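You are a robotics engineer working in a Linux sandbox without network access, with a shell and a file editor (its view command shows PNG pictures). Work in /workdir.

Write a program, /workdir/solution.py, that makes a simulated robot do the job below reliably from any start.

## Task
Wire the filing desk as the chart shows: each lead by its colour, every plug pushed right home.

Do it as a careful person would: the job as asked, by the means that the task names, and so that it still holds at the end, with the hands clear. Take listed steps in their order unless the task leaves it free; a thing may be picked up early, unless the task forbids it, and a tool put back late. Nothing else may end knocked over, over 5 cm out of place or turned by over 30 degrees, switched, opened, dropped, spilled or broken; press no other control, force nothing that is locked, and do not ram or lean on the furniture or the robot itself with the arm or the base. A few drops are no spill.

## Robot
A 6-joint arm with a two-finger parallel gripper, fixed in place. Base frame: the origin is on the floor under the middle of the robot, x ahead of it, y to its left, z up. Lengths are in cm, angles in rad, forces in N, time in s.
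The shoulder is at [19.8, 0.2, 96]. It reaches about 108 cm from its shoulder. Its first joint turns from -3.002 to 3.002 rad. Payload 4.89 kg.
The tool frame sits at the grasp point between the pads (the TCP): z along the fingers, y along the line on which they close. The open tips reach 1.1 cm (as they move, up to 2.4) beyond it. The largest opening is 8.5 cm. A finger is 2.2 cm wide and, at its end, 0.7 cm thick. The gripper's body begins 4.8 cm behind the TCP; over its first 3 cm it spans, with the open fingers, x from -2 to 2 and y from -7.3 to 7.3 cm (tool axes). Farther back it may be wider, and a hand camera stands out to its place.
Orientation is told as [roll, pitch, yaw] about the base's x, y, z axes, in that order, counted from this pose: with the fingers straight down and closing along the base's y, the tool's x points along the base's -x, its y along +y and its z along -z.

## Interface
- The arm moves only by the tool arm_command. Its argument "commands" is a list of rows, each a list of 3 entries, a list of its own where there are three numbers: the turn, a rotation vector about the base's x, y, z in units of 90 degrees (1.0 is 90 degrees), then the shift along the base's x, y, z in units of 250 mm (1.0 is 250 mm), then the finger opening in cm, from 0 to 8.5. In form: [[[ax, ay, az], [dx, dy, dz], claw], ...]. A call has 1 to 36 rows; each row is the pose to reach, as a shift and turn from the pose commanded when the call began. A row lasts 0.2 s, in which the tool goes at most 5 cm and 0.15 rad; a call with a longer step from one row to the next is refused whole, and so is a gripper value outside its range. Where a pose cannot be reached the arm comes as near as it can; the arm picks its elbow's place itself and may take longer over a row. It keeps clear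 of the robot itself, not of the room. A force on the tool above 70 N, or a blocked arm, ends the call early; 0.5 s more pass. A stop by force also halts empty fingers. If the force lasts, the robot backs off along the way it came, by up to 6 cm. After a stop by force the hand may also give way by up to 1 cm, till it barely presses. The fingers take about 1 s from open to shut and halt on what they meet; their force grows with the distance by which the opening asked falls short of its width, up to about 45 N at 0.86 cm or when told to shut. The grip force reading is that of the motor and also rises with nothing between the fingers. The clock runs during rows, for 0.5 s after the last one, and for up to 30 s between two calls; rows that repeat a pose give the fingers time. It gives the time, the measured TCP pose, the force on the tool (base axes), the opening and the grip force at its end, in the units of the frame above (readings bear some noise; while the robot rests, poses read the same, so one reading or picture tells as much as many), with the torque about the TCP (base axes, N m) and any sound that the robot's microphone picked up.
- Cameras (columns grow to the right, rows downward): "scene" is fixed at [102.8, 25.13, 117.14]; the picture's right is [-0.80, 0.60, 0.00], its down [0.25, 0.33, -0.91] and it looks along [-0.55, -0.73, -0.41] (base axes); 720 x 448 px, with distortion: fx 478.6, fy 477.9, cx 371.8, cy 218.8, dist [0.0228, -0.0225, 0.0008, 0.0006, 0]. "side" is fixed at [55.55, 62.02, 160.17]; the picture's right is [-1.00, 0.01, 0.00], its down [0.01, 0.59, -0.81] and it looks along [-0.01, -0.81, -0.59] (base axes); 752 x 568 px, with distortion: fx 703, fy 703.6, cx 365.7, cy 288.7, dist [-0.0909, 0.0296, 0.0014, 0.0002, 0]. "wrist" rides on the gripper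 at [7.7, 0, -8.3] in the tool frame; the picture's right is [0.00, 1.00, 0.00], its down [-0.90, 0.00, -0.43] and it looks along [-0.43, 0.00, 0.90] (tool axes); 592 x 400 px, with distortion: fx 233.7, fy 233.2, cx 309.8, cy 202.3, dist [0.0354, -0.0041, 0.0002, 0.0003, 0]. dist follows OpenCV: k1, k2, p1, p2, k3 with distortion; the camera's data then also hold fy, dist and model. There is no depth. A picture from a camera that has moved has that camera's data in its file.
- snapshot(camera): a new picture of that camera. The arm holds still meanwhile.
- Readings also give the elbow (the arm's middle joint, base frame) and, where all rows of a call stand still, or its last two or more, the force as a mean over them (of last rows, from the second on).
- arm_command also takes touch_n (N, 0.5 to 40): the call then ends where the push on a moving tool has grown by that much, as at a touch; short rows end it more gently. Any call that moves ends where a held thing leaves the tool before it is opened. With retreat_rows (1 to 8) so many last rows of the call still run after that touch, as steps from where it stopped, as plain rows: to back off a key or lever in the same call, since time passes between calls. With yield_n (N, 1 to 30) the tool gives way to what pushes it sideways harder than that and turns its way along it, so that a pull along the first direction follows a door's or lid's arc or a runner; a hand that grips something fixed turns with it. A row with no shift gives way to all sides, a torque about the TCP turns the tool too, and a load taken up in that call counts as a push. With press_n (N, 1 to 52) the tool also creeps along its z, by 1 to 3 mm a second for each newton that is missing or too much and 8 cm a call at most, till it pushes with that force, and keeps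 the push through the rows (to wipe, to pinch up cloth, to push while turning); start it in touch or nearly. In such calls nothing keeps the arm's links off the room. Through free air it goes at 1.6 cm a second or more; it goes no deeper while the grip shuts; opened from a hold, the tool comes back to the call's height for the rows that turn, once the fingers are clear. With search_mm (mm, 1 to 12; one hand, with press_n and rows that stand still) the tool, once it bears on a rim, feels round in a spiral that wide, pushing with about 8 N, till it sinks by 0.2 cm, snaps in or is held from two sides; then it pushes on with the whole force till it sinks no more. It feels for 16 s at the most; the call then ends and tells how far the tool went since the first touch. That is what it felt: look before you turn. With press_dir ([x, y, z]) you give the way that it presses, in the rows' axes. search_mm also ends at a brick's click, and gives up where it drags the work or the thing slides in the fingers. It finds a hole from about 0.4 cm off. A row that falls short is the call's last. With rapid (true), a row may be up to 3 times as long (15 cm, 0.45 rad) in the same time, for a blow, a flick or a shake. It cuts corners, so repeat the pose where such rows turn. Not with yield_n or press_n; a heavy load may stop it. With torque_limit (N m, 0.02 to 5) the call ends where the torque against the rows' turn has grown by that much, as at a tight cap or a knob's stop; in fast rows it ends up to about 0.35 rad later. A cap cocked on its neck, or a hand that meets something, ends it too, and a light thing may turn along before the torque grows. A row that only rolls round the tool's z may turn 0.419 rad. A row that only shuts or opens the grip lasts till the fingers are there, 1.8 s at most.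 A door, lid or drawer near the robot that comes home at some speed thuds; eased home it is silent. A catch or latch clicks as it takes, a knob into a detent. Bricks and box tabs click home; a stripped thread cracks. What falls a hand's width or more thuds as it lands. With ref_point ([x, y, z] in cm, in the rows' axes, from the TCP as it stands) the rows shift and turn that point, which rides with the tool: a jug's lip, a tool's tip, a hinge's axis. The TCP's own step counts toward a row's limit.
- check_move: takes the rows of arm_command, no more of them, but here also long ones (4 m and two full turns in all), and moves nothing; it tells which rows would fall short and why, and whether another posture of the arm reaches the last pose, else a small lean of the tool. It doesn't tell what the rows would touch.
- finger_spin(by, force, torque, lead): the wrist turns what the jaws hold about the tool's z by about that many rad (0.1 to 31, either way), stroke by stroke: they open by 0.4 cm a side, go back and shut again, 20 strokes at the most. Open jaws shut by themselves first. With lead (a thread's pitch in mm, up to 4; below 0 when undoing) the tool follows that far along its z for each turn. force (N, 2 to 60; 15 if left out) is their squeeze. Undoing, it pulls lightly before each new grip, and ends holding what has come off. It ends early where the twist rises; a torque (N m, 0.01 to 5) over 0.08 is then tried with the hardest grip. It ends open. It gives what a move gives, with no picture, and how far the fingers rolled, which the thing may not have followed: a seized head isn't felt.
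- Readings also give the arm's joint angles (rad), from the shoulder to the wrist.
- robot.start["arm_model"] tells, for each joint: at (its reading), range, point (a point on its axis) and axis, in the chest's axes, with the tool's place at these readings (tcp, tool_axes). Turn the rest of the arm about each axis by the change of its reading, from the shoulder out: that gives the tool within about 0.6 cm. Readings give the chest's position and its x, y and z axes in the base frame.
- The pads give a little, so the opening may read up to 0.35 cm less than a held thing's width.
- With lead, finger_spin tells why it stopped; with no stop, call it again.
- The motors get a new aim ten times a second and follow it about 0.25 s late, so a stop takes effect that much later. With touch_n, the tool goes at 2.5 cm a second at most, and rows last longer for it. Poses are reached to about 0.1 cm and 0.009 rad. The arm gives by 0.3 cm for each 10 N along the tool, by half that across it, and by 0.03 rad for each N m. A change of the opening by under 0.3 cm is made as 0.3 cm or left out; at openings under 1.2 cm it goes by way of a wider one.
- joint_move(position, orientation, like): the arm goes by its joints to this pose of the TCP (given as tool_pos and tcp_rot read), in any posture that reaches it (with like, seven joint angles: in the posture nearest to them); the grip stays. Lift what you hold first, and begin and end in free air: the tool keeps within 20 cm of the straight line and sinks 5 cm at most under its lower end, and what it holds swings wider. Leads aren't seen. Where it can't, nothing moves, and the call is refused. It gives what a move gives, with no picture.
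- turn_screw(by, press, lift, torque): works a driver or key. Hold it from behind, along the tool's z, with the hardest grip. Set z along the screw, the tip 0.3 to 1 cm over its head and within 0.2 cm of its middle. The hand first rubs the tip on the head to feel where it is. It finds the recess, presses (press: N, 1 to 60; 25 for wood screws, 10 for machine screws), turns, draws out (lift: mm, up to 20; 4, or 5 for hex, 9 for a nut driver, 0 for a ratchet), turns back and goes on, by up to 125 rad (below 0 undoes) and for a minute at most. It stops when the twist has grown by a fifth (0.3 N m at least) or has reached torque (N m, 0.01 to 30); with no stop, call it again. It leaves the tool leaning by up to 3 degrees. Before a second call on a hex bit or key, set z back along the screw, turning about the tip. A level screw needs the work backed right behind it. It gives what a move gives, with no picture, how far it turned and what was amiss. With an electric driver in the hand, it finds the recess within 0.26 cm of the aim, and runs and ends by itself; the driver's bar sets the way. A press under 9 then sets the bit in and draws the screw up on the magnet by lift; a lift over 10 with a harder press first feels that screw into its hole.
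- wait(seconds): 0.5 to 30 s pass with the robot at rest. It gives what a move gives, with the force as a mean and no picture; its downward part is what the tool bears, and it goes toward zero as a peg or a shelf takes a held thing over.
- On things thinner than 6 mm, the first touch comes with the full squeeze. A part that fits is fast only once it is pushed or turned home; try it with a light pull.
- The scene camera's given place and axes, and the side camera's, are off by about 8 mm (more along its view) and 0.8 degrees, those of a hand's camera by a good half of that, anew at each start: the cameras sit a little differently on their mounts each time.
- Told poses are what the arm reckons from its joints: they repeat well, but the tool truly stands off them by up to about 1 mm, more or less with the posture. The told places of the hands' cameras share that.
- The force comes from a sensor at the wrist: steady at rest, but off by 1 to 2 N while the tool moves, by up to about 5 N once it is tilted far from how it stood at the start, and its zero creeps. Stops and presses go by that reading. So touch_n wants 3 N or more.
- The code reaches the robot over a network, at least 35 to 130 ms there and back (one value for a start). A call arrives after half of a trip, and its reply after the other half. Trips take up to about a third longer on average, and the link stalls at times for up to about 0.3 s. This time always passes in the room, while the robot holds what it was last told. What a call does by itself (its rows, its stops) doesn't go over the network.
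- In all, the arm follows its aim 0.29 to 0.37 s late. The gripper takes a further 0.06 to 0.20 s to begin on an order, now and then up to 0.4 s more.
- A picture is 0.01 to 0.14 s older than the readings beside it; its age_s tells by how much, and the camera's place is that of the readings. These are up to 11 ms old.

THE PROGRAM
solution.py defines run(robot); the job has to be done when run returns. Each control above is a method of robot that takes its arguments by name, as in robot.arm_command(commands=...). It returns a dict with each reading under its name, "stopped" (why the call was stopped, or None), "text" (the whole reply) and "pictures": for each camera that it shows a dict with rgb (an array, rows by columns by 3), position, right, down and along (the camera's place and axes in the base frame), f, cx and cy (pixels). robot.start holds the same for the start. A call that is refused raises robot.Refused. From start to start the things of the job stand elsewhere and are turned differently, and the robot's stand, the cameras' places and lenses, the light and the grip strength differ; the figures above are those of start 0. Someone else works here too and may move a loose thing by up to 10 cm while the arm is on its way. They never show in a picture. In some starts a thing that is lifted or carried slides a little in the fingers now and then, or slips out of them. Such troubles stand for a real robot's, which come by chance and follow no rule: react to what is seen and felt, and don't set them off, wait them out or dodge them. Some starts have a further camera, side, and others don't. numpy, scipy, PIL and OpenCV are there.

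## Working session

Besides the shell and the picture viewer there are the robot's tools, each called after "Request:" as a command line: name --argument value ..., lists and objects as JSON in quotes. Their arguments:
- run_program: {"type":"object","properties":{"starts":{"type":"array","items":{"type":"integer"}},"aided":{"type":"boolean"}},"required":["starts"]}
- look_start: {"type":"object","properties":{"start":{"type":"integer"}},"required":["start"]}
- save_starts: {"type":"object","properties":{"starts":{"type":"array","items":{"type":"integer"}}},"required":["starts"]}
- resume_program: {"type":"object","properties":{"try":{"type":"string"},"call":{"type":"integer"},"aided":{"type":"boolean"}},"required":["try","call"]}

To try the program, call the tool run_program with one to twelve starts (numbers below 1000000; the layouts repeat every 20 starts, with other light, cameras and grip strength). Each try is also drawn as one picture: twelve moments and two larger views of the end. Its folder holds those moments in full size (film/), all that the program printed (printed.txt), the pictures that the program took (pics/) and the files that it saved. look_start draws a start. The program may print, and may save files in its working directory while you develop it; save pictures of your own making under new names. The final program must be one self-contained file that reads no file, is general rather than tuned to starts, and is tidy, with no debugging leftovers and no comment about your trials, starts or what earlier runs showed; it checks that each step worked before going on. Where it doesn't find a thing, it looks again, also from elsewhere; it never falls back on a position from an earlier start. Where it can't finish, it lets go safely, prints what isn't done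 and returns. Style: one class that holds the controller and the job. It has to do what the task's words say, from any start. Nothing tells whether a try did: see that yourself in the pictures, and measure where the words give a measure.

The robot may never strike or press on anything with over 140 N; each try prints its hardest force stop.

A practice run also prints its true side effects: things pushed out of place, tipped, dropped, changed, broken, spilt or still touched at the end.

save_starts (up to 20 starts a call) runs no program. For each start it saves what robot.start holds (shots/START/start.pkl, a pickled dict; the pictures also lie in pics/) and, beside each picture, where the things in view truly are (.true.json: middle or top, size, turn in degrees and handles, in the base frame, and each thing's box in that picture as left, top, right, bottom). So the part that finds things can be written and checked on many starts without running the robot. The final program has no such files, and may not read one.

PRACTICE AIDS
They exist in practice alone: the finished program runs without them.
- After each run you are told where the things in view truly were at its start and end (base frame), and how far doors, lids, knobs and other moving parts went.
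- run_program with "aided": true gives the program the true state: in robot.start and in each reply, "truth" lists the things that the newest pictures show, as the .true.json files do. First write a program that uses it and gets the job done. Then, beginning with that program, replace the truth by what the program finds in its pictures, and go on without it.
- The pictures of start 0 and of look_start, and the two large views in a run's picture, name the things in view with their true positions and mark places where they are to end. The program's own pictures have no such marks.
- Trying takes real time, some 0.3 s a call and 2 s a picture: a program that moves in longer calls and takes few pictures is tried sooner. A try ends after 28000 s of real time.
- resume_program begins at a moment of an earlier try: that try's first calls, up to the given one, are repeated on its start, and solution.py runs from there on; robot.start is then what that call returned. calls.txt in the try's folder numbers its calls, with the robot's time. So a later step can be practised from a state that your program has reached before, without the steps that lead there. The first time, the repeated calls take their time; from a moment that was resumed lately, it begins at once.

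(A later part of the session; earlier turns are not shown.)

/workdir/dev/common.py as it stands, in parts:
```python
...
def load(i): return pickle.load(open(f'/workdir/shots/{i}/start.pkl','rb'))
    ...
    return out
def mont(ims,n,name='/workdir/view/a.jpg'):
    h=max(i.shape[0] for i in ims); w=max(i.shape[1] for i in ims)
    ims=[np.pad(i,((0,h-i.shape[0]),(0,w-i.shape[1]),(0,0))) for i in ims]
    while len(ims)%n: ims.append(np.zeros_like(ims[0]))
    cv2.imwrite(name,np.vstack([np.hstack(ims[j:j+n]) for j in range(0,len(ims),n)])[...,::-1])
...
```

Request:
run_program --starts '[200,201,202,203,204,205,206,207,208,209]'

```text
start 200: the program ran to its end; ended at 773 s after 540 calls; force stops 0; side effects: none; picture: runs/022_start200/film.png
truly, at the start (base frame, cm): green lead middle [61.6, -20.5, 72.8]; green plug middle [68.8, -27.0, 73.0], turned -151.0 degrees; green plug middle [63.2, -30.1, 73.1], turned -153.0 degrees; purple lead middle [78.9, -12.9, 72.8]; purple plug middle [83.9, -20.7, 73.0], turned -163.0 degrees; purple plug middle [79.1, -22.1, 73.0], turned -163.0 degrees; white lead middle [64.6, -30.6, 72.8]; white plug middle [71.5, -36.9, 73.0], turned -150.0 degrees; white plug middle [66.8, -39.7, 73.0], turned -150.0 degrees; yellow lead middle [22.5, -51.2, 72.1]; yellow plug middle [36.5, -53.2, 73.1], turned -137.0 degrees; yellow plug middle [23.3, -65.4, 73.1], turned -137.0 degrees; red lead middle [41.5, -47.9, 72.8]; red plug middle [48.8, -53.6, 73.1], turned -144.0 degrees; red plug middle [44.6, -56.7, 73.1], turned -144.0 degrees; black lead middle [51.7, -41.7, 72.8]
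truly, at the end (base frame, cm): green lead middle [68.4, -32.1, 74.6]; green plug middle [80.8, -29.8, 76.3], turned -134.0 degrees; green plug middle [66.1, -44.6, 76.3], turned -135.0 degrees; purple lead middle [66.0, -32.5, 74.6]; purple plug middle [74.9, -35.8, 76.3], turned -135.0 degrees; purple plug middle [69.5, -41.2, 76.3], turned -135.0 degrees; white lead middle [51.4, -48.2, 74.6]; white plug middle [62.7, -48.0, 76.3], turned -135.0 degrees; white plug middle [50.9, -59.7, 76.3], turned -135.0 degrees; yellow lead middle [38.9, -60.8, 74.8]; yellow plug middle [56.0, -54.9, 76.3], turned -135.0 degrees; yellow plug middle [32.5, -78.4, 76.3], turned -135.0 degrees; red lead middle [36.4, -63.1, 74.4]; red plug middle [47.3, -63.4, 76.3], turned -135.0 degrees; red plug middle [36.8, -73.9, 76.3], turned -135.0 degrees; black lead middle [45.6, -54.2, 74.5]

start 201: the program ran to its end; ended at 863 s after 630 calls; force stops 0; side effects: none; picture: runs/022_start201/film.png
truly, at the start (base frame, cm): green lead middle [37.4, 43.8, 72.9]; green plug middle [40.0, 53.2, 73.0], turned -35.0 degrees; green plug middle [45.4, 49.4, 73.1], turned -35.0 degrees; purple lead middle [39.6, 57.2, 72.8]; purple plug middle [45.2, 64.1, 73.0], turned -49.0 degrees; purple plug middle [48.5, 60.3, 73.0], turned -49.0 degrees; white lead middle [45.0, 48.1, 72.8]; white plug middle [50.0, 56.1, 73.0], turned -49.0 degrees; white plug middle [53.6, 51.9, 73.0], turned -49.0 degrees; yellow lead middle [71.1, 18.5, 72.7]; yellow plug middle [74.6, 32.3, 73.1], turned -53.0 degrees; yellow plug middle [85.4, 17.8, 73.1], turned -53.0 degrees; red lead middle [44.3, 35.5, 72.9]; red plug middle [51.9, 40.8, 73.1], turned -72.0 degrees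; red plug middle [53.6, 35.8, 73.1], turned -71.0 degrees; black lead middle [51.8, 38.3, 72.8]
truly, at the end (base frame, cm): green lead middle [42.7, 57.6, 75.0]; green plug middle [40.4, 70.3, 76.3], turned -44.0 degrees; green plug middle [55.2, 55.5, 76.3], turned -46.0 degrees; purple lead middle [42.4, 56.4, 74.4]; purple plug middle [46.4, 64.2, 76.3], turned -45.0 degrees; purple plug middle [51.8, 58.9, 76.3], turned -45.0 degrees; white lead middle [58.9, 40.7, 74.6]; white plug middle [58.6, 52.1, 76.3], turned -45.0 degrees; white plug middle [70.3, 40.3, 76.3], turned -45.0 degrees; yellow lead middle [71.8, 28.4, 74.1]; yellow plug middle [65.5, 45.4, 76.3], turned -45.0 degrees; yellow plug middle [89.0, 22.0, 76.3], turned -45.0 degrees; red lead middle [73.7, 25.8, 74.4]; red plug middle [74.0, 36.7, 76.3], turned -45.0 degrees; red plug middle [84.5, 26.2, 76.3], turned -45.0 degrees; black lead middle [65.0, 34.9, 74.6]

start 202: the program ran to its end; ended at 910 s after 643 calls; force stops 0; side effects: none; picture: runs/022_start202/film.png
truly, at the start (base frame, cm): green lead middle [24.0, 77.2, 72.8]; green plug middle [27.1, 86.4, 73.0], turned -38.0 degrees; green plug middle [32.2, 82.4, 73.0], turned -38.0 degrees; purple lead middle [11.9, 89.5, 72.8]; purple plug middle [20.1, 93.8, 73.0], turned -78.0 degrees; purple plug middle [21.1, 88.9, 73.0], turned -78.0 degrees; white lead middle [33.6, 68.4, 72.8]; white plug middle [36.1, 77.5, 73.0], turned -33.0 degrees; white plug middle [40.7, 74.5, 73.0], turned -33.0 degrees; yellow lead middle [52.6, 31.9, 72.4]; yellow plug middle [49.8, 45.9, 73.1], turned -28.0 degrees; yellow plug middle [65.7, 37.4, 73.1], turned -28.0 degrees; red lead middle [46.4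, 47.1, 72.8]; red plug middle [48.0, 56.0, 73.1], turned -23.0 degrees; red plug middle [52.8, 54.0, 73.1], turned -23.0 degrees; black lead middle [41.5, 59.4, 72.8]
truly, at the end (base frame, cm): green lead middle [28.5, 78.9, 74.8]; green plug middle [26.3, 91.5, 76.3], turned -45.0 degrees; green plug middle [41.0, 76.7, 76.3], turned -45.0 degrees; purple lead middle [28.2, 77.9, 74.7]; purple plug middle [32.3, 85.5, 76.3], turned -45.0 degrees; purple plug middle [37.6, 80.1, 76.3], turned -45.0 degrees; white lead middle [44.7, 61.9, 74.7]; white plug middle [44.4, 73.3, 76.3], turned -45.0 degrees; white plug middle [56.2, 61.6, 76.3], turned -45.0 degrees; yellow lead middle [57.3, 49.4, 74.9]; yellow plug middle [51.4, 66.6, 76.3], turned -45.0 degrees; yellow plug middle [74.8, 43.2, 76.3], turned -45.0 degrees; red lead middle [59.4, 47.1, 74.4]; red plug middle [59.9, 57.9, 76.3], turned -45.0 degrees; red plug middle [70.3, 47.4, 76.3], turned -45.0 degrees; black lead middle [50.7, 56.1, 74.6]

start 203: the program ran to its end; ended at 778 s after 553 calls; force stops 0; side effects: none; picture: runs/022_start203/film.png
truly, at the start (base frame, cm): green lead middle [13.3, 67.2, 72.8]; green plug middle [18.9, 75.2, 73.0], turned -54.0 degrees; green plug middle [22.7, 70.0, 73.0], turned -54.0 degrees; purple lead middle [-1.0, 78.5, 72.8]; purple plug middle [6.1, 84.3, 73.0], turned -67.0 degrees; purple plug middle [8.1, 79.7, 73.0], turned -67.0 degrees; white lead middle [19.3, 57.6, 72.8]; white plug middle [24.3, 65.5, 73.0], turned -49.0 degrees; white plug middle [27.9, 61.4, 73.0], turned -49.0 degrees; yellow lead middle [38.0, 22.5, 72.2]; yellow plug middle [41.4, 36.3, 73.1], turned -53.0 degrees; yellow plug middle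 [52.3, 21.9, 73.1], turned -53.0 degrees; red lead middle [37.5, 43.0, 72.8]; red plug middle [42.0, 51.1, 73.1], turned -45.0 degrees; red plug middle [45.6, 47.4, 73.1], turned -45.0 degrees; black lead middle [24.0, 49.0, 72.8]
truly, at the end (base frame, cm): green lead middle [17.9, 68.3, 74.8]; green plug middle [15.7, 80.9, 76.3], turned -45.0 degrees; green plug middle [30.4, 66.1, 76.3], turned -45.0 degrees; purple lead middle [18.3, 66.0, 74.6]; purple plug middle [21.6, 74.8, 76.3], turned -45.0 degrees; purple plug middle [27.0, 69.5, 76.2], turned -45.0 degrees; white lead middle [34.1, 51.2, 74.8]; white plug middle [33.8, 62.7, 76.3], turned -45.0 degrees; white plug middle [45.6, 51.0, 76.3], turned -45.0 degrees; yellow lead middle [46.7, 38.9, 74.9]; yellow plug middle [40.8, 56.0, 76.3], turned -44.0 degrees; yellow plug middle [64.2, 32.6, 76.3], turned -45.0 degrees; red lead middle [48.9, 36.4, 74.4]; red plug middle [49.3, 47.3, 76.3], turned -44.0 degrees; red plug middle [59.7, 36.8, 76.3], turned -46.0 degrees; black lead middle [40.1, 45.5, 74.6]

start 204: the program ran to its end; ended at 908 s after 628 calls; force stops 0; side effects: none; picture: runs/022_start204/film.png
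truly, at the start (base frame, cm): green lead middle [65.3, -13.8, 72.9]; green plug middle [75.0, -16.1, 73.0], turned -119.0 degrees; green plug middle [71.5, -20.7, 73.1], turned -117.0 degrees; purple lead middle [72.1, 0.2, 72.7]; purple plug middle [75.9, -8.3, 73.0], turned -172.0 degrees; purple plug middle [70.9, -9.0, 73.0], turned -172.0 degrees; white lead middle [69.1, -19.5, 72.8]; white plug middle [76.4, -25.5, 73.0], turned -149.0 degrees; white plug middle [71.6, -28.3, 73.0], turned -143.0 degrees; yellow lead middle [32.5, -44.5, 72.8]; yellow plug middle [47.1, -41.1, 73.2], turned -113.0 degrees; yellow plug middle [38.0, -56.9, 73.1], turned -114.0 degrees; red lead middle [44.1, -38.7, 72.8]; red plug middle [51.5, -44.1, 73.1], turned -144.0 degrees; red plug middle [47.5, -47.4, 73.1], turned -141.0 degrees; black lead middle [51.5, -30.9, 72.8]
truly, at the end (base frame, cm): green lead middle [71.9, -21.5, 74.7]; green plug middle [84.4, -19.2, 76.3], turned -134.0 degrees; green plug middle [69.6, -34.0, 76.3], turned -135.0 degrees; purple lead middle [69.5, -22.0, 74.5]; purple plug middle [78.4, -25.2, 76.3], turned -135.0 degrees; purple plug middle [73.0, -30.6, 76.2], turned -135.0 degrees; white lead middle [55.2, -37.4, 74.3]; white plug middle [66.2, -37.4, 76.2], turned -135.0 degrees; white plug middle [54.5, -49.1, 76.3], turned -135.0 degrees; yellow lead middle [42.3, -50.4, 74.9]; yellow plug middle [59.5, -44.3, 76.3], turned -135.0 degrees; yellow plug middle [36.1, -67.8, 76.3], turned -135.0 degrees; red lead middle [39.9, -52.4, 74.4]; red plug middle [50.8, -52.8, 76.3], turned -135.0 degrees; red plug middle [40.4, -63.3, 76.3], turned -135.0 degrees; black lead middle [49.8, -43.2, 74.5]

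start 205: the program ran to its end; ended at 872 s after 613 calls; force stops 0; side effects: none; picture: runs/022_start205/film.png
truly, at the start (base frame, cm): green lead middle [29.5, 64.9, 72.8]; green plug middle [31.5, 74.4, 73.0], turned -31.0 degrees; green plug middle [37.0, 71.1, 73.0], turned -31.0 degrees; purple lead middle [21.4, 80.4, 72.8]; purple plug middle [24.2, 89.2, 73.0], turned -34.0 degrees; purple plug middle [28.3, 86.4, 73.0], turned -34.0 degrees; white lead middle [34.2, 58.6, 72.8]; white plug middle [38.4, 67.0, 73.0], turned -43.0 degrees; white plug middle [42.4, 63.2, 73.0], turned -43.0 degrees; yellow lead middle [66.7, 29.2, 72.7]; yellow plug middle [67.1, 43.4, 73.1], turned -41.0 degrees; yellow plug middle [80.7, 31.7, 73.1], turned -41.0 degrees; red lead middle [46.5, 39.5, 72.7]; red plug middle [51.0, 47.5, 73.1], turned -45.0 degrees; red plug middle [54.6, 43.9, 73.1], turned -45.0 degrees; black lead middle [47.1, 52.3, 72.8]
truly, at the end (base frame, cm): green lead middle [35.6, 71.8, 74.9]; green plug middle [33.3, 84.4, 76.3], turned -45.0 degrees; green plug middle [48.1, 69.6, 76.3], turned -45.0 degrees; purple lead middle [35.9, 69.6, 74.7]; purple plug middle [39.3, 78.4, 76.3], turned -45.0 degrees; purple plug middle [44.7, 73.0, 76.3], turned -45.0 degrees; white lead middle [51.9, 54.7, 74.8]; white plug middle [51.5, 66.2, 76.3], turned -44.0 degrees; white plug middle [63.2, 54.5, 76.3], turned -45.0 degrees; yellow lead middle [64.8, 42.5, 74.1]; yellow plug middle [58.4, 59.6, 76.3], turned -45.0 degrees; yellow plug middle [81.9, 36.1, 76.3], turned -45.0 degrees; red lead middle [66.7, 39.8, 74.4]; red plug middle [66.9, 50.8, 76.3], turned -45.0 degrees; red plug middle [77.4, 40.4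, 76.3], turned -45.0 degrees; black lead middle [57.8, 49.0, 74.6]

start 206: the program ran to its end; ended at 906 s after 630 calls; force stops 0; side effects: none; picture: runs/022_start206/film.png
truly, at the start (base frame, cm): green lead middle [28.9, 65.9, 72.8]; green plug middle [31.5, 75.3, 73.0], turned -35.0 degrees; green plug middle [36.8, 71.6, 73.0], turned -35.0 degrees; purple lead middle [19.7, 79.9, 72.8]; purple plug middle [27.7, 84.4, 73.0], turned -77.0 degrees; purple plug middle [28.9, 79.5, 73.0], turned -77.0 degrees; white lead middle [35.2, 59.5, 72.8]; white plug middle [40.6, 67.2, 73.0], turned -52.0 degrees; white plug middle [43.9, 62.8, 73.0], turned -52.0 degrees; yellow lead middle [65.4, 28.3, 72.8]; yellow plug middle [63.1, 42.3, 73.1], turned -29.0 degrees; yellow plug middle [78.8, 33.4, 73.2], turned -32.0 degrees; red lead middle [57.0, 43.9, 72.8]; red plug middle [58.4, 53.1, 73.1], turned -25.0 degrees; red plug middle [63.1, 50.9, 73.1], turned -25.0 degrees; black lead middle [46.8, 51.7, 72.8]
truly, at the end (base frame, cm): green lead middle [35.6, 71.8, 74.9]; green plug middle [33.3, 84.4, 76.3], turned -45.0 degrees; green plug middle [48.1, 69.6, 76.3], turned -46.0 degrees; purple lead middle [35.2, 70.9, 75.0]; purple plug middle [39.3, 78.4, 76.3], turned -45.0 degrees; purple plug middle [44.6, 73.0, 76.3], turned -47.0 degrees; white lead middle [51.9, 54.7, 74.8]; white plug middle [51.5, 66.2, 76.3], turned -45.0 degrees; white plug middle [63.2, 54.5, 76.3], turned -45.0 degrees; yellow lead middle [65.2, 42.4, 75.2]; yellow plug middle [58.4, 59.6, 76.3], turned -44.0 degrees; yellow plug middle [81.9, 36.1, 76.3], turned -46.0 degrees; red lead middle [66.7, 39.8, 74.4]; red plug middle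 [66.9, 50.8, 76.3], turned -44.0 degrees; red plug middle [77.4, 40.4, 76.3], turned -45.0 degrees; black lead middle [58.6, 48.9, 75.3]

start 207: the program ran to its end; ended at 894 s after 601 calls; force stops 0; side effects: none; picture: runs/022_start207/film.png
truly, at the start (base frame, cm): green lead middle [22.6, 62.4, 72.9]; green plug middle [31.7, 66.5, 73.1], turned -83.0 degrees; green plug middle [31.8, 60.1, 73.0], turned -82.0 degrees; purple lead middle [21.0, 67.6, 72.8]; purple plug middle [22.2, 76.8, 73.0], turned -21.0 degrees; purple plug middle [26.6, 74.8, 73.0], turned -24.0 degrees; white lead middle [37.0, 55.3, 72.8]; white plug middle [43.1, 62.4, 73.0], turned -58.0 degrees; white plug middle [46.0, 57.7, 73.0], turned -58.0 degrees; yellow lead middle [57.3, 22.7, 72.7]; yellow plug middle [62.4, 36.0, 73.1], turned -60.0 degrees; yellow plug middle [71.4, 20.4, 73.1], turned -60.0 degrees; red lead middle [49.4, 35.3, 72.9]; red plug middle [55.2, 42.6, 73.1], turned -55.0 degrees; red plug middle [58.2, 38.3, 73.1], turned -54.0 degrees; black lead middle [48.5, 43.2, 72.8]
truly, at the end (base frame, cm): green lead middle [35.6, 64.8, 74.8]; green plug middle [33.3, 77.3, 76.3], turned -45.0 degrees; green plug middle [48.1, 62.6, 76.3], turned -45.0 degrees; purple lead middle [36.0, 62.4, 74.7]; purple plug middle [39.3, 71.3, 76.3], turned -45.0 degrees; purple plug middle [44.7, 65.9, 76.3], turned -45.0 degrees; white lead middle [51.8, 47.7, 74.8]; white plug middle [51.5, 59.2, 76.3], turned -45.0 degrees; white plug middle [63.2, 47.4, 76.3], turned -45.0 degrees; yellow lead middle [64.4, 35.3, 75.0]; yellow plug middle [58.4, 52.5, 76.3], turned -45.0 degrees; yellow plug middle [81.9, 29.0, 76.3], turned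 -45.0 degrees; red lead middle [66.6, 32.8, 74.5]; red plug middle [66.9, 43.7, 76.3], turned -44.0 degrees; red plug middle [77.4, 33.3, 76.3], turned -45.0 degrees; black lead middle [57.7, 42.0, 74.6]

start 208: the program ran to its end; ended at 1037 s after 680 calls; force stops 0; side effects: none; picture: runs/022_start208/film.png
truly, at the start (base frame, cm): green lead middle [17.2, 54.9, 72.7]; green plug middle [22.4, 63.2, 73.0], turned -51.0 degrees; green plug middle [26.4, 58.1, 73.0], turned -51.0 degrees; purple lead middle [14.8, 66.5, 72.8]; purple plug middle [18.7, 74.8, 73.0], turned -41.0 degrees; purple plug middle [22.5, 71.5, 73.0], turned -41.0 degrees; white lead middle [36.7, 48.6, 72.8]; white plug middle [39.9, 57.5, 73.0], turned -38.0 degrees; white plug middle [44.3, 54.1, 73.0], turned -38.0 degrees; yellow lead middle [55.5, 16.4, 72.6]; yellow plug middle [50.0, 29.5, 73.1], turned -17.0 degrees; yellow plug middle [67.3, 24.3, 73.1], turned -17.0 degrees; red lead middle [43.0, 36.3, 72.9]; red plug middle [49.7, 42.8, 73.1], turned -60.0 degrees; red plug middle [52.0, 38.2, 73.1], turned -62.0 degrees; black lead middle [38.0, 39.9, 73.0]
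truly, at the end (base frame, cm): green lead middle [28.4, 64.8, 75.2]; green plug middle [26.3, 77.3, 76.3], turned -44.0 degrees; green plug middle [41.0, 62.5, 76.3], turned -45.0 degrees; purple lead middle [29.0, 62.5, 74.5]; purple plug middle [32.3, 71.3, 76.3], turned -45.0 degrees; purple plug middle [37.6, 65.9, 76.3], turned -45.0 degrees; white lead middle [44.8, 47.8, 74.5]; white plug middle [44.4, 59.2, 76.3], turned -45.0 degrees; white plug middle [56.2, 47.4, 76.3], turned -45.0 degrees; yellow lead middle [57.4, 35.3, 74.7]; yellow plug middle [51.4, 52.5, 76.3], turned -44.0 degrees; yellow plug middle [74.8, 29.0, 76.3], turned -46.0 degrees; red lead middle [59.5, 32.9, 74.3]; red plug middle [59.9, 43.7, 76.3], turned -45.0 degrees; red plug middle [70.3, 33.3, 76.3], turned -46.0 degrees; black lead middle [50.5, 42.1, 74.9]

start 209: the program ran to its end; ended at 835 s after 567 calls; force stops 0; side effects: none; picture: runs/022_start209/film.png
truly, at the start (base frame, cm): green lead middle [17.6, 64.8, 72.8]; green plug middle [24.6, 71.5, 73.0], turned -66.0 degrees; green plug middle [27.3, 65.6, 73.0], turned -66.0 degrees; purple lead middle [14.2, 74.0, 72.8]; purple plug middle [16.1, 83.0, 73.0], turned -28.0 degrees; purple plug middle [20.6, 80.6, 73.0], turned -28.0 degrees; white lead middle [28.2, 61.2, 72.8]; white plug middle [34.0, 68.6, 73.0], turned -57.0 degrees; white plug middle [37.0, 64.0, 73.0], turned -57.0 degrees; yellow lead middle [54.0, 36.8, 72.8]; yellow plug middle [56.4, 50.4, 73.1], turned -47.0 degrees; yellow plug middle [68.8, 37.4, 73.1], turned -46.0 degrees; red lead middle [46.9, 37.3, 72.8]; red plug middle [46.5, 46.5, 73.1], turned -14.0 degrees; red plug middle [51.5, 45.4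, 73.1], turned -14.0 degrees; black lead middle [41.5, 50.5, 72.8]
truly, at the end (base frame, cm): green lead middle [28.5, 71.9, 74.8]; green plug middle [26.3, 84.4, 76.3], turned -44.0 degrees; green plug middle [41.0, 69.6, 76.3], turned -45.0 degrees; purple lead middle [28.9, 69.6, 74.5]; purple plug middle [32.3, 78.4, 76.3], turned -45.0 degrees; purple plug middle [37.6, 73.0, 76.3], turned -45.0 degrees; white lead middle [44.8, 54.6, 74.9]; white plug middle [44.4, 66.2, 76.3], turned -45.0 degrees; white plug middle [56.2, 54.5, 76.3], turned -45.0 degrees; yellow lead middle [57.6, 42.6, 74.4]; yellow plug middle [51.4, 59.5, 76.3], turned -44.0 degrees; yellow plug middle [74.8, 36.1, 76.3], turned -45.0 degrees; red lead middle [59.6, 39.8, 74.4]; red plug middle [59.9, 50.8, 76.3], turned -45.0 degrees; red plug middle [70.3, 40.4, 76.3], turned -45.0 degrees; black lead middle [50.6, 49.1, 74.7]
```

```bash
cd /workdir && grep -n "DEV" solution.py | grep -v DEVICES; wc -c runs/022_*/printed.txt; ls runs/022_start200 runs/022_start200/film; ls runs/022_start200/pics | tail -5; tail -3 runs/022_start200/calls.txt | cut -c1-300
```

```text
0 runs/022_start200/printed.txt
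0 runs/022_start201/printed.txt
0 runs/022_start202/printed.txt
0 runs/022_start203/printed.txt
0 runs/022_start204/printed.txt
0 runs/022_start205/printed.txt
0 runs/022_start206/printed.txt
0 runs/022_start207/printed.txt
0 runs/022_start208/printed.txt
0 runs/022_start209/printed.txt
0 total
runs/022_start200:
calls.txt
film
film.png
pics
printed.txt
solution.py

runs/022_start200/film:
00_0s.png
01_36s.png
02_63s.png
03_97s.png
04_127s.png
05_182s.png
06_228s.png
07_329s.png
08_408s.png
09_575s.png
10_676s.png
11_773s.png
557_wrist.png
559_wrist.json
559_wrist.png
562_wrist.json
562_wrist.png
538 769.1 s arm_command
539 770.1 s arm_command
540 772.6 s arm_command
```

```bash
cd /workdir && cat > dev/ends.py <<'EOF'
import sys,glob,json,cv2,numpy as np
# last six wrist pictures (the review) of each run, cropped to the sockets
rows=[]
for r in sys.argv[1:]:
    fs=sorted(glob.glob(f'/workdir/runs/{r}/pics/*_wrist.png'),key=lambda f:int(f.split('/')[-1].split('_')[0]))[-6:]
    ims=[cv2.imread(f) for f in fs]
    pos=[json.load(open(f[:-4]+'.json')) for f in fs]
    h,w=ims[0].shape[:2]
    film=cv2.imread(f'/workdir/runs/{r}/film.png')
    rows.append((r,ims,pos))
out=[]
for r,ims,pos in rows:
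    h,w=ims[0].shape[:2]
    c=[im[int(h*0.30):int(h*0.62),int(w*0.27):int(w*0.73)][::-1,::-1] for im in ims]
    c=[cv2.resize(x,(300,140),interpolation=cv2.INTER_CUBIC) for x in c]
    row=np.hstack(c).copy(); cv2.putText(row,r[-8:],(2,134),0,0.45,(0,0,255),1); out.append(row)
cv2.imwrite('/workdir/view/a.jpg',np.vstack(out),[1,92])
EOF
python3 dev/ends.py 022_start20{0,1,2,3,4,5,6,7,8,9}
```

```text
(no output)
```

View /workdir/view/a.jpg

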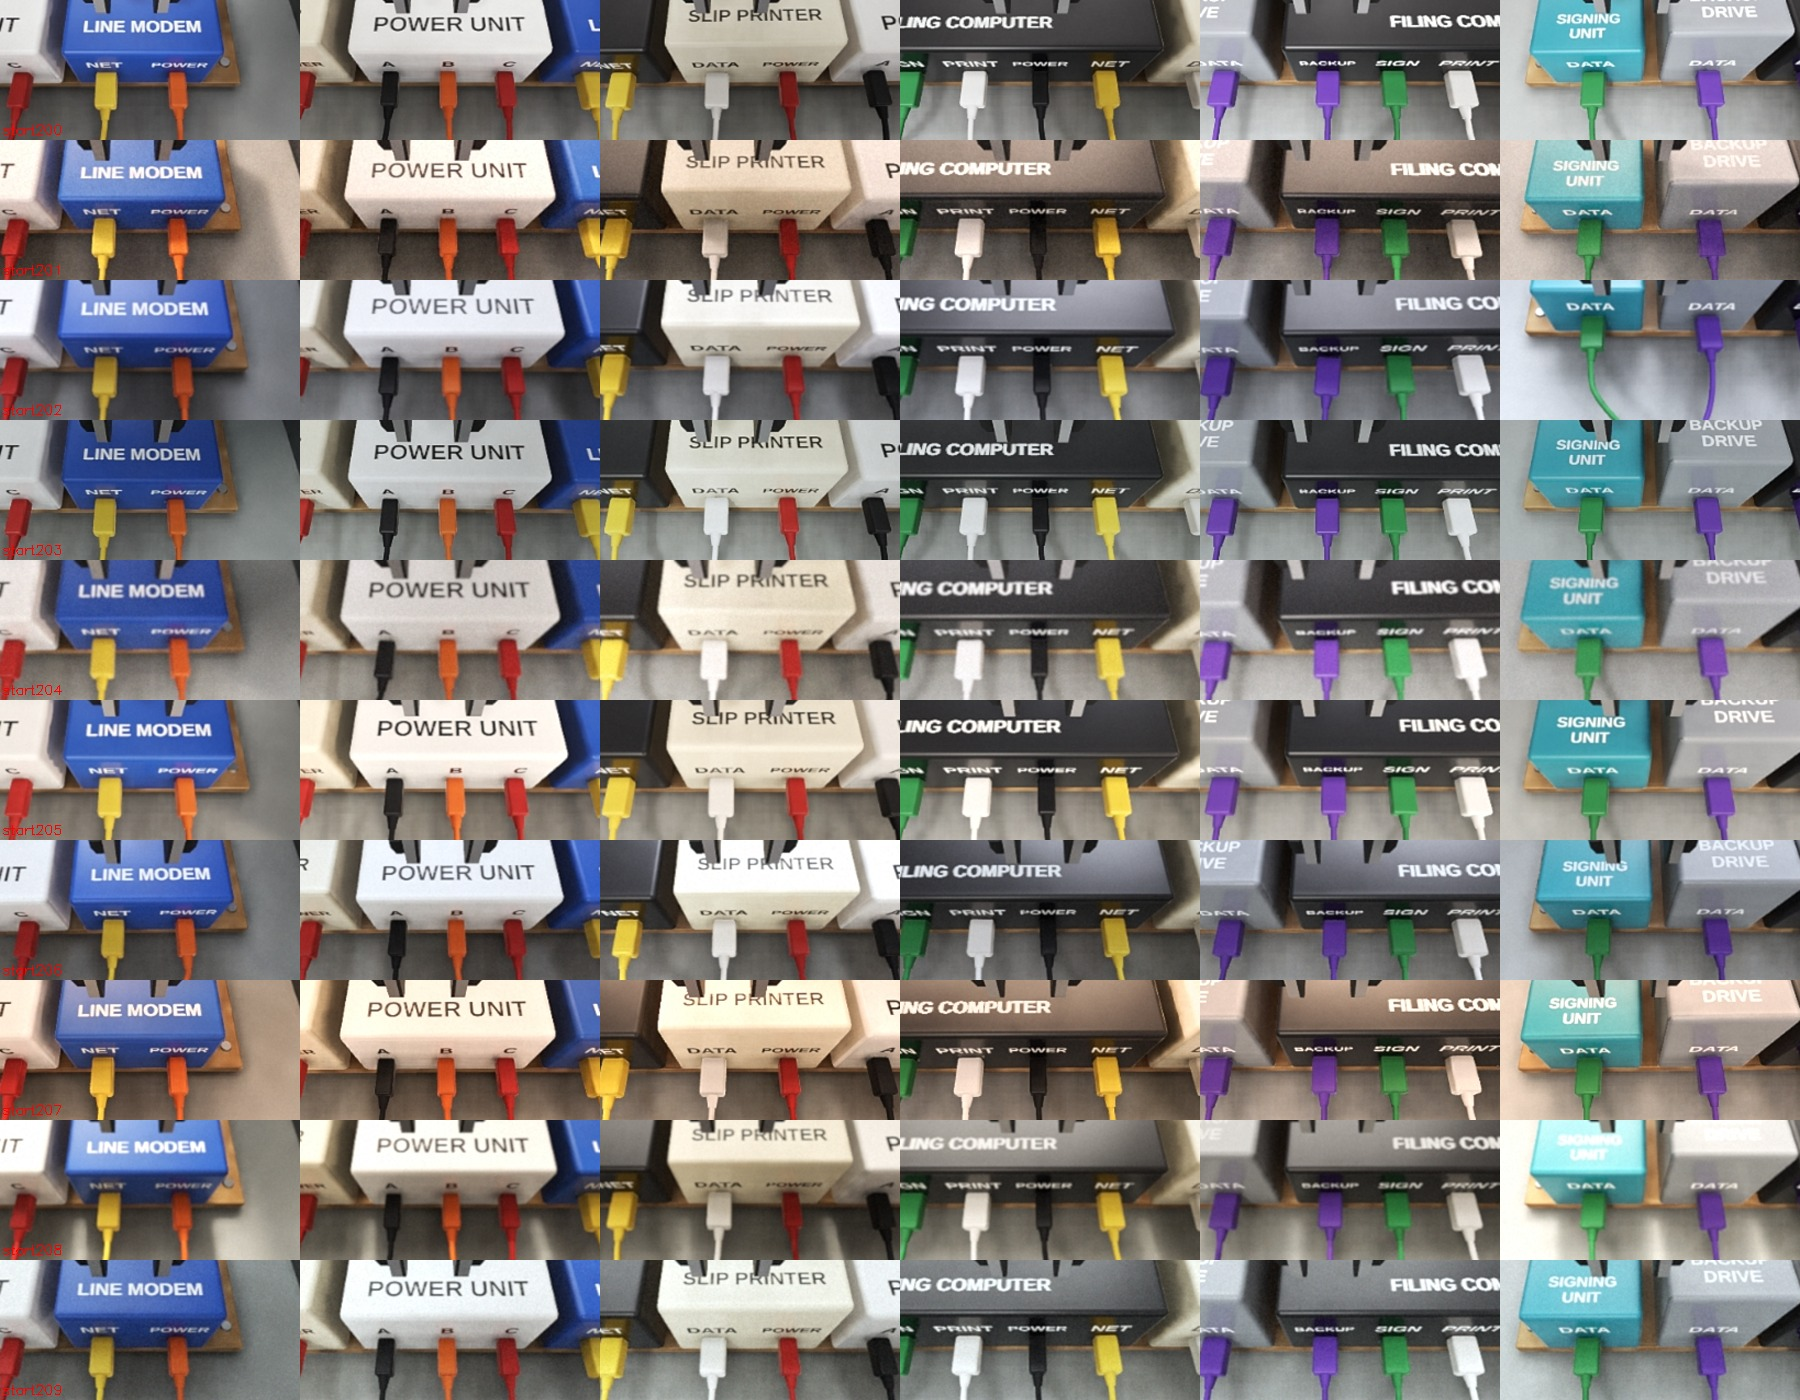

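Request:
run_program --starts '[210,211,212,213,214,215,216,217,218,219]'

```text
start 210: the program ran to its end; ended at 839 s after 580 calls; force stops 0; side effects: none; picture: runs/023_start210/film.png
truly, at the start (base frame, cm): green lead middle [16.0, 64.0, 72.7]; green plug middle [21.3, 72.7, 73.0], turned -44.0 degrees; green plug middle [24.8, 67.1, 73.0], turned -47.0 degrees; purple lead middle [16.8, 77.9, 72.8]; purple plug middle [20.4, 86.3, 73.0], turned -39.0 degrees; purple plug middle [24.3, 83.1, 73.0], turned -39.0 degrees; white lead middle [26.9, 60.8, 72.8]; white plug middle [33.9, 67.1, 73.0], turned -61.0 degrees; white plug middle [36.1, 62.3, 73.0], turned -65.0 degrees; yellow lead middle [56.6, 31.6, 72.7]; yellow plug middle [59.8, 45.4, 73.1], turned -52.0 degrees; yellow plug middle [70.9, 31.2, 73.1], turned -52.0 degrees; red lead middle [44.0, 46.3, 72.8]; red plug middle [50.6, 52.6, 73.1], turned -60.0 degrees; red plug middle [53.1, 48.2, 73.1], turned -61.0 degrees; black lead middle [35.4, 52.0, 72.8]
truly, at the end (base frame, cm): green lead middle [28.6, 71.7, 75.2]; green plug middle [26.3, 84.4, 76.3], turned -45.0 degrees; green plug middle [41.0, 69.6, 76.3], turned -45.0 degrees; purple lead middle [28.9, 69.6, 74.5]; purple plug middle [32.3, 78.4, 76.3], turned -45.0 degrees; purple plug middle [37.6, 73.0, 76.3], turned -45.0 degrees; white lead middle [44.8, 54.7, 74.9]; white plug middle [44.4, 66.2, 76.3], turned -45.0 degrees; white plug middle [56.2, 54.5, 76.3], turned -45.0 degrees; yellow lead middle [57.7, 42.0, 74.5]; yellow plug middle [51.4, 59.6, 76.3], turned -44.0 degrees; yellow plug middle [74.8, 36.1, 76.3], turned -45.0 degrees; red lead middle [59.4, 39.9, 74.5]; red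 plug middle [59.9, 50.8, 76.3], turned -45.0 degrees; red plug middle [70.3, 40.4, 76.3], turned -46.0 degrees; black lead middle [50.6, 49.0, 74.7]

start 211: the program ran to its end; ended at 887 s after 614 calls; force stops 0; side effects: none; picture: runs/023_start211/film.png
truly, at the start (base frame, cm): green lead middle [28.6, 67.1, 73.2]; green plug middle [36.9, 72.1, 73.0], turned -80.0 degrees; green plug middle [38.0, 65.7, 73.0], turned -80.0 degrees; purple lead middle [23.7, 58.1, 72.8]; purple plug middle [27.2, 66.6, 73.0], turned -38.0 degrees; purple plug middle [31.1, 63.5, 73.0], turned -38.0 degrees; white lead middle [37.5, 55.7, 72.8]; white plug middle [42.8, 63.4, 73.0], turned -52.0 degrees; white plug middle [46.2, 59.0, 73.0], turned -52.0 degrees; yellow lead middle [64.8, 21.1, 72.7]; yellow plug middle [64.7, 35.3, 73.1], turned -39.0 degrees; yellow plug middle [78.8, 24.1, 73.1], turned -39.0 degrees; red lead middle [56.6, 34.1, 72.8]; red plug middle [57.4, 43.4, 73.1], turned -21.0 degrees; red plug middle [62.3, 41.5, 73.1], turned -21.0 degrees; black lead middle [47.1, 43.6, 72.8]
truly, at the end (base frame, cm): green lead middle [35.6, 64.6, 75.1]; green plug middle [33.3, 77.3, 76.3], turned -45.0 degrees; green plug middle [48.0, 62.6, 76.2], turned -48.0 degrees; purple lead middle [36.0, 62.5, 74.7]; purple plug middle [39.3, 71.3, 76.3], turned -45.0 degrees; purple plug middle [44.7, 65.9, 76.3], turned -45.0 degrees; white lead middle [51.8, 47.7, 74.7]; white plug middle [51.5, 59.2, 76.3], turned -45.0 degrees; white plug middle [63.2, 47.4, 76.3], turned -45.0 degrees; yellow lead middle [64.4, 35.3, 74.9]; yellow plug middle [58.4, 52.5, 76.3], turned -45.0 degrees; yellow plug middle [81.9, 29.0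, 76.3], turned -45.0 degrees; red lead middle [66.6, 32.8, 74.4]; red plug middle [66.9, 43.7, 76.3], turned -44.0 degrees; red plug middle [77.4, 33.3, 76.3], turned -45.0 degrees; black lead middle [57.7, 42.0, 74.6]

start 212: the program ran to its end; ended at 876 s after 567 calls; force stops 0; side effects: none; picture: runs/023_start212/film.png
truly, at the start (base frame, cm): green lead middle [11.8, 70.1, 72.8]; green plug middle [19.2, 76.3, 73.0], turned -69.0 degrees; green plug middle [21.5, 70.3, 73.0], turned -69.0 degrees; purple lead middle [0.9, 71.6, 72.7]; purple plug middle [6.6, 78.9, 73.0], turned -54.0 degrees; purple plug middle [9.5, 74.8, 73.0], turned -54.0 degrees; white lead middle [22.5, 61.5, 72.8]; white plug middle [26.8, 69.8, 73.0], turned -44.0 degrees; white plug middle [30.7, 66.0, 73.0], turned -44.0 degrees; yellow lead middle [48.4, 29.4, 72.7]; yellow plug middle [50.2, 43.5, 73.1], turned -46.0 degrees; yellow plug middle [62.6, 30.4, 73.1], turned -46.0 degrees; red lead middle [37.9, 41.9, 72.8]; red plug middle [41.7, 50.3, 73.1], turned -40.0 degrees; red plug middle [45.6, 46.9, 73.1], turned -40.0 degrees; black lead middle [28.5, 54.1, 72.8]
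truly, at the end (base frame, cm): green lead middle [21.5, 71.9, 74.8]; green plug middle [19.2, 84.4, 76.3], turned -45.0 degrees; green plug middle [34.0, 69.6, 76.3], turned -45.0 degrees; purple lead middle [22.0, 69.4, 74.6]; purple plug middle [25.2, 78.4, 76.3], turned -45.0 degrees; purple plug middle [30.6, 73.0, 76.3], turned -45.0 degrees; white lead middle [37.6, 54.7, 75.0]; white plug middle [37.4, 66.2, 76.3], turned -45.0 degrees; white plug middle [49.1, 54.5, 76.3], turned -45.0 degrees; yellow lead middle [50.3, 42.3, 74.8]; yellow plug middle [44.3, 59.6, 76.3], turned -44.0 degrees; yellow plug middle [67.8, 36.1, 76.3], turned -46.0 degrees; red lead middle [52.5, 39.9, 74.4]; red plug middle [52.8, 50.8, 76.3], turned -45.0 degrees; red plug middle [63.3, 40.4, 76.3], turned -45.0 degrees; black lead middle [43.5, 49.0, 74.8]

start 213: the program ran to its end; ended at 1276 s after 851 calls; force stops 0; side effects: none; picture: runs/023_start213/film.png
truly, at the start (base frame, cm): green lead middle [8.0, 67.7, 72.8]; green plug middle [10.8, 77.1, 73.0], turned -36.0 degrees; green plug middle [16.0, 73.2, 73.0], turned -36.0 degrees; purple lead middle [2.3, 78.5, 72.8]; purple plug middle [4.2, 87.5, 73.0], turned -28.0 degrees; purple plug middle [8.6, 85.2, 73.0], turned -28.0 degrees; white lead middle [20.3, 59.9, 72.8]; white plug middle [24.4, 68.4, 73.0], turned -43.0 degrees; white plug middle [28.4, 64.6, 73.0], turned -43.0 degrees; yellow lead middle [44.3, 35.1, 72.7]; yellow plug middle [45.8, 49.3, 73.1], turned -45.0 degrees; yellow plug middle [58.5, 36.6, 73.1], turned -45.0 degrees; red lead middle [28.7, 40.7, 73.0]; red plug middle [33.0, 49.0, 73.1], turned -44.0 degrees; red plug middle [36.7, 45.2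, 73.1], turned -43.0 degrees; black lead middle [32.8, 46.3, 72.8]
truly, at the end (base frame, cm): green lead middle [14.4, 71.8, 74.9]; green plug middle [12.1, 84.4, 76.3], turned -45.0 degrees; green plug middle [26.9, 69.6, 76.3], turned -45.0 degrees; purple lead middle [14.9, 69.5, 74.7]; purple plug middle [18.1, 78.4, 76.3], turned -45.0 degrees; purple plug middle [23.5, 73.0, 76.3], turned -45.0 degrees; white lead middle [30.6, 54.8, 74.7]; white plug middle [30.3, 66.2, 76.3], turned -45.0 degrees; white plug middle [42.0, 54.5, 76.3], turned -45.0 degrees; yellow lead middle [43.3, 42.3, 75.0]; yellow plug middle [37.2, 59.6, 76.3], turned -45.0 degrees; yellow plug middle [60.7, 36.1, 76.3], turned -45.0 degrees; red lead middle [45.6, 39.7, 74.3]; red plug middle [45.7, 50.8, 76.3], turned -44.0 degrees; red plug middle [56.2, 40.4, 76.3], turned -45.0 degrees; black lead middle [36.5, 49.1, 74.5]

start 214: the program ran to its end; ended at 904 s after 619 calls; force stops 0; side effects: none; picture: runs/023_start214/film.png
truly, at the start (base frame, cm): green lead middle [46.1, 44.8, 72.7]; green plug middle [54.8, 49.2, 73.0], turned -83.0 degrees; green plug middle [55.6, 42.7, 73.0], turned -83.0 degrees; purple lead middle [48.7, 60.5, 72.8]; purple plug middle [56.0, 66.1, 73.0], turned -69.0 degrees; purple plug middle [57.8, 61.4, 73.0], turned -69.0 degrees; white lead middle [59.6, 47.8, 73.1]; white plug middle [67.0, 51.3, 73.0], turned -85.0 degrees; white plug middle [67.4, 45.8, 73.0], turned -86.0 degrees; yellow lead middle [53.3, -1.2, 72.7]; yellow plug middle [63.4, 8.4, 73.1], turned -85.0 degrees; yellow plug middle [65.1, -9.5, 73.1], turned -84.0 degrees; red lead middle [56.1, 19.1, 72.8]; red plug middle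 [65.1, 21.4, 73.1], turned -92.0 degrees; red plug middle [64.9, 16.2, 73.1], turned -92.0 degrees; black lead middle [48.3, 29.2, 72.7]
truly, at the end (base frame, cm): green lead middle [60.9, 50.0, 74.8]; green plug middle [68.2, 61.0, 76.3], turned -88.0 degrees; green plug middle [68.2, 40.2, 76.3], turned -90.0 degrees; purple lead middle [59.7, 48.6, 74.6]; purple plug middle [68.2, 52.6, 76.3], turned -90.0 degrees; purple plug middle [68.2, 45.0, 76.3], turned -90.0 degrees; white lead middle [60.9, 27.8, 74.5]; white plug middle [68.2, 35.4, 76.3], turned -90.0 degrees; white plug middle [68.2, 18.8, 76.3], turned -90.0 degrees; yellow lead middle [60.6, 9.1, 74.2]; yellow plug middle [68.4, 25.8, 76.3], turned -89.0 degrees; yellow plug middle [68.4, -7.4, 76.3], turned -90.0 degrees; red lead middle [60.3, 6.6, 74.4]; red plug middle [68.3, 13.6, 76.3], turned -90.0 degrees; red plug middle [68.3, -1.2, 76.3], turned -90.0 degrees; black lead middle [60.6, 18.8, 74.5]

start 215: the program ran to its end; ended at 841 s after 589 calls; force stops 0; side effects: none; picture: runs/023_start215/film.png
truly, at the start (base frame, cm): green lead middle [15.3, 65.4, 72.7]; green plug middle [18.7, 74.5, 73.0], turned -40.0 degrees; green plug middle [23.7, 70.3, 73.0], turned -40.0 degrees; purple lead middle [10.0, 82.9, 72.8]; purple plug middle [12.7, 91.7, 73.0], turned -33.0 degrees; purple plug middle [16.9, 89.0, 73.0], turned -33.0 degrees; white lead middle [24.5, 65.2, 72.8]; white plug middle [29.8, 72.9, 73.0], turned -52.0 degrees; white plug middle [33.2, 68.6, 73.0], turned -52.0 degrees; yellow lead middle [57.4, 31.7, 72.7]; yellow plug middle [57.6, 45.9, 73.1], turned -40.0 degrees; yellow plug middle [71.4, 34.3, 73.1], turned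 -40.0 degrees; red lead middle [39.9, 50.4, 72.8]; red plug middle [47.5, 55.7, 73.1], turned -71.0 degrees; red plug middle [49.1, 50.8, 73.1], turned -71.0 degrees; black lead middle [31.8, 50.9, 72.9]
truly, at the end (base frame, cm): green lead middle [25.1, 75.3, 74.7]; green plug middle [22.7, 87.9, 76.3], turned -45.0 degrees; green plug middle [37.5, 73.2, 76.3], turned -45.0 degrees; purple lead middle [25.3, 73.1, 74.6]; purple plug middle [28.7, 81.9, 76.3], turned -45.0 degrees; purple plug middle [34.1, 76.5, 76.3], turned -45.0 degrees; white lead middle [41.2, 58.3, 74.8]; white plug middle [40.9, 69.8, 76.3], turned -45.0 degrees; white plug middle [52.6, 58.0, 76.3], turned -45.0 degrees; yellow lead middle [54.1, 45.5, 74.4]; yellow plug middle [47.8, 63.1, 76.3], turned -45.0 degrees; yellow plug middle [71.3, 39.6, 76.3], turned -45.0 degrees; red lead middle [55.6, 43.9, 74.4]; red plug middle [56.3, 54.4, 76.3], turned -45.0 degrees; red plug middle [66.8, 43.9, 76.3], turned -45.0 degrees; black lead middle [47.1, 52.5, 74.7]

start 216: the program ran to its end; ended at 817 s after 567 calls; force stops 0; side effects: none; picture: runs/023_start216/film.png
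truly, at the start (base frame, cm): green lead middle [65.8, 39.1, 72.8]; green plug middle [75.8, 39.7, 73.0], turned -111.0 degrees; green plug middle [73.4, 33.6, 73.0], turned -111.0 degrees; purple lead middle [59.6, 45.5, 72.8]; purple plug middle [68.4, 48.0, 73.0], turned -91.0 degrees; purple plug middle [68.4, 43.0, 73.0], turned -91.0 degrees; white lead middle [64.3, 26.7, 72.8]; white plug middle [73.3, 29.5, 73.0], turned -90.0 degrees; white plug middle [73.3, 24.0, 73.0], turned -90.0 degrees; yellow lead middle [60.4, -7.2, 72.7]; yellow plug middle [74.0, -3.2, 73.1], turned -113.0 degrees; yellow plug middle [67.1, -19.8, 73.1], turned -112.0 degrees; red lead middle [64.3, 4.8, 72.8]; red plug middle [73.5, 6.1, 73.1], turned -98.0 degrees; red plug middle [72.8, 1.0, 73.1], turned -98.0 degrees; black lead middle [65.6, 17.2, 72.8]
truly, at the end (base frame, cm): green lead middle [71.0, 35.4, 74.9]; green plug middle [78.3, 46.1, 76.3], turned -90.0 degrees; green plug middle [78.2, 25.2, 76.3], turned -91.0 degrees; purple lead middle [69.6, 33.7, 74.7]; purple plug middle [78.3, 37.6, 76.3], turned -90.0 degrees; purple plug middle [78.3, 30.0, 76.3], turned -90.0 degrees; white lead middle [70.4, 12.1, 74.8]; white plug middle [78.3, 20.4, 76.3], turned -90.0 degrees; white plug middle [78.2, 3.8, 76.3], turned -90.0 degrees; yellow lead middle [70.5, -5.6, 74.9]; yellow plug middle [78.4, 10.7, 76.3], turned -89.0 degrees; yellow plug middle [78.4, -22.4, 76.3], turned -90.0 degrees; red lead middle [70.3, -8.9, 74.4]; red plug middle [78.3, -1.4, 76.3], turned -90.0 degrees; red plug middle [78.3, -16.2, 76.3], turned -90.0 degrees; black lead middle [70.5, 3.9, 74.6]

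start 217: the program ran to its end; ended at 782 s after 551 calls; force stops 0; side effects: none; picture: runs/023_start217/film.png
truly, at the start (base frame, cm): green lead middle [31.5, 60.6, 72.8]; green plug middle [33.4, 70.1, 73.0], turned -31.0 degrees; green plug middle [39.0, 66.8, 73.0], turned -31.0 degrees; purple lead middle [19.7, 64.4, 72.8]; purple plug middle [21.6, 73.4, 73.0], turned -28.0 degrees; purple plug middle [26.0, 71.0, 73.0], turned -28.0 degrees; white lead middle [39.5, 53.2, 72.8]; white plug middle [45.1, 60.8, 73.0], turned -54.0 degrees; white plug middle [48.4, 56.4, 73.0], turned -54.0 degrees; yellow lead middle [54.9, 34.7, 72.7]; yellow plug middle [56.8, 48.8, 73.1], turned -47.0 degrees; yellow plug middle [69.2, 35.7, 73.1], turned -46.0 degrees; red lead middle [50.8, 30.9, 73.1]; red plug middle [52.7, 39.6, 73.2], turned -33.0 degrees; red plug middle [58.1, 37.3, 73.1], turned -35.0 degrees; black lead middle [51.2, 40.0, 72.9]
truly, at the end (base frame, cm): green lead middle [35.6, 64.7, 74.8]; green plug middle [33.3, 77.3, 76.3], turned -45.0 degrees; green plug middle [48.1, 62.6, 76.3], turned -45.0 degrees; purple lead middle [36.1, 62.4, 74.7]; purple plug middle [39.3, 71.3, 76.3], turned -45.0 degrees; purple plug middle [44.7, 65.9, 76.3], turned -45.0 degrees; white lead middle [51.8, 47.7, 74.9]; white plug middle [51.5, 59.2, 76.3], turned -45.0 degrees; white plug middle [63.2, 47.4, 76.3], turned -45.0 degrees; yellow lead middle [64.4, 35.5, 74.5]; yellow plug middle [58.4, 52.5, 76.3], turned -45.0 degrees; yellow plug middle [81.9, 29.0, 76.3], turned -45.0 degrees; red lead middle [66.7, 32.7, 74.4]; red plug middle [67.0, 43.7, 76.3], turned -44.0 degrees; red plug middle [77.4, 33.3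, 76.3], turned -45.0 degrees; black lead middle [57.7, 42.0, 74.8]

start 218: the program ran to its end; ended at 837 s after 564 calls; force stops 0; side effects: none; picture: runs/023_start218/film.png
truly, at the start (base frame, cm): green lead middle [18.4, 62.9, 72.8]; green plug middle [25.6, 69.5, 73.0], turned -67.0 degrees; green plug middle [28.1, 63.5, 73.0], turned -67.0 degrees; purple lead middle [15.4, 69.7, 72.8]; purple plug middle [19.9, 77.7, 73.0], turned -45.0 degrees; purple plug middle [23.4, 74.2, 73.0], turned -45.0 degrees; white lead middle [27.2, 52.2, 72.8]; white plug middle [33.4, 59.2, 73.0], turned -58.0 degrees; white plug middle [36.3, 54.6, 73.0], turned -58.0 degrees; yellow lead middle [57.1, 18.8, 72.7]; yellow plug middle [54.4, 32.8, 73.1], turned -28.0 degrees; yellow plug middle [70.3, 24.3, 73.1], turned -28.0 degrees; red lead middle [46.5, 35.6, 72.8]; red plug middle [50.7, 43.8, 73.1], turned -43.0 degrees; red plug middle [54.5, 40.3, 73.1], turned -43.0 degrees; black lead middle [37.5, 46.1, 72.8]
truly, at the end (base frame, cm): green lead middle [28.5, 64.7, 74.9]; green plug middle [26.3, 77.3, 76.3], turned -45.0 degrees; green plug middle [41.0, 62.6, 76.3], turned -45.0 degrees; purple lead middle [29.0, 62.4, 74.8]; purple plug middle [32.3, 71.3, 76.3], turned -45.0 degrees; purple plug middle [37.6, 65.9, 76.3], turned -45.0 degrees; white lead middle [44.8, 47.7, 74.7]; white plug middle [44.4, 59.2, 76.3], turned -45.0 degrees; white plug middle [56.2, 47.4, 76.3], turned -45.0 degrees; yellow lead middle [57.3, 35.3, 75.0]; yellow plug middle [51.4, 52.5, 76.3], turned -45.0 degrees; yellow plug middle [74.8, 29.0, 76.3], turned -45.0 degrees; red lead middle [59.5, 32.8, 74.4]; red plug middle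 [59.9, 43.7, 76.3], turned -44.0 degrees; red plug middle [70.3, 33.3, 76.3], turned -45.0 degrees; black lead middle [50.7, 42.0, 74.6]

start 219: the program ran to its end; ended at 795 s after 539 calls; force stops 0; side effects: none; picture: runs/023_start219/film.png
truly, at the start (base frame, cm): green lead middle [62.4, -19.7, 72.8]; green plug middle [70.2, -25.5, 73.0], turned -147.0 degrees; green plug middle [64.8, -29.1, 73.0], turned -147.0 degrees; purple lead middle [59.0, -12.6, 72.9]; purple plug middle [68.1, -12.2, 73.0], turned -104.0 degrees; purple plug middle [67.1, -17.2, 73.1], turned -104.0 degrees; white lead middle [54.3, -34.7, 72.8]; white plug middle [62.6, -38.3, 73.0], turned -125.0 degrees; white plug middle [59.4, -42.8, 73.0], turned -125.0 degrees; yellow lead middle [16.9, -58.2, 72.7]; yellow plug middle [30.5, -54.1, 73.1], turned -113.0 degrees; yellow plug middle [23.6, -70.8, 73.1], turned -113.0 degrees; red lead middle [32.3, -46.8, 72.8]; red plug middle [41.5, -47.5, 73.1], turned -110.0 degrees; red plug middle [39.7, -52.4, 73.1], turned -110.0 degrees; black lead middle [42.4, -34.5, 72.8]
truly, at the end (base frame, cm): green lead middle [64.8, -28.5, 74.8]; green plug middle [77.3, -26.3, 76.3], turned -135.0 degrees; green plug middle [62.6, -41.0, 76.3], turned -135.0 degrees; purple lead middle [62.3, -29.1, 74.6]; purple plug middle [71.3, -32.3, 76.3], turned -135.0 degrees; purple plug middle [65.9, -37.6, 76.3], turned -135.0 degrees; white lead middle [48.0, -44.5, 74.7]; white plug middle [59.2, -44.4, 76.3], turned -135.0 degrees; white plug middle [47.4, -56.2, 76.3], turned -135.0 degrees; yellow lead middle [35.3, -57.3, 74.9]; yellow plug middle [52.5, -51.4, 76.3], turned -134.0 degrees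; yellow plug middle [29.0, -74.8, 76.3], turned -136.0 degrees; red lead middle [32.8, -59.6, 74.4]; red plug middle [43.7, -59.9, 76.3], turned -135.0 degrees; red plug middle [33.3, -70.3, 76.3], turned -135.0 degrees; black lead middle [42.0, -50.7, 74.6]
```

```bash
cd /workdir; wc -c runs/023_*/printed.txt | tail -11; python3 dev/ends.py 023_start21{0,1,2,3,4,5,6,7,8,9}
```

```text
0 runs/023_start210/printed.txt
0 runs/023_start211/printed.txt
0 runs/023_start212/printed.txt
0 runs/023_start213/printed.txt
0 runs/023_start214/printed.txt
0 runs/023_start215/printed.txt
0 runs/023_start216/printed.txt
0 runs/023_start217/printed.txt
0 runs/023_start218/printed.txt
0 runs/023_start219/printed.txt
0 total
```

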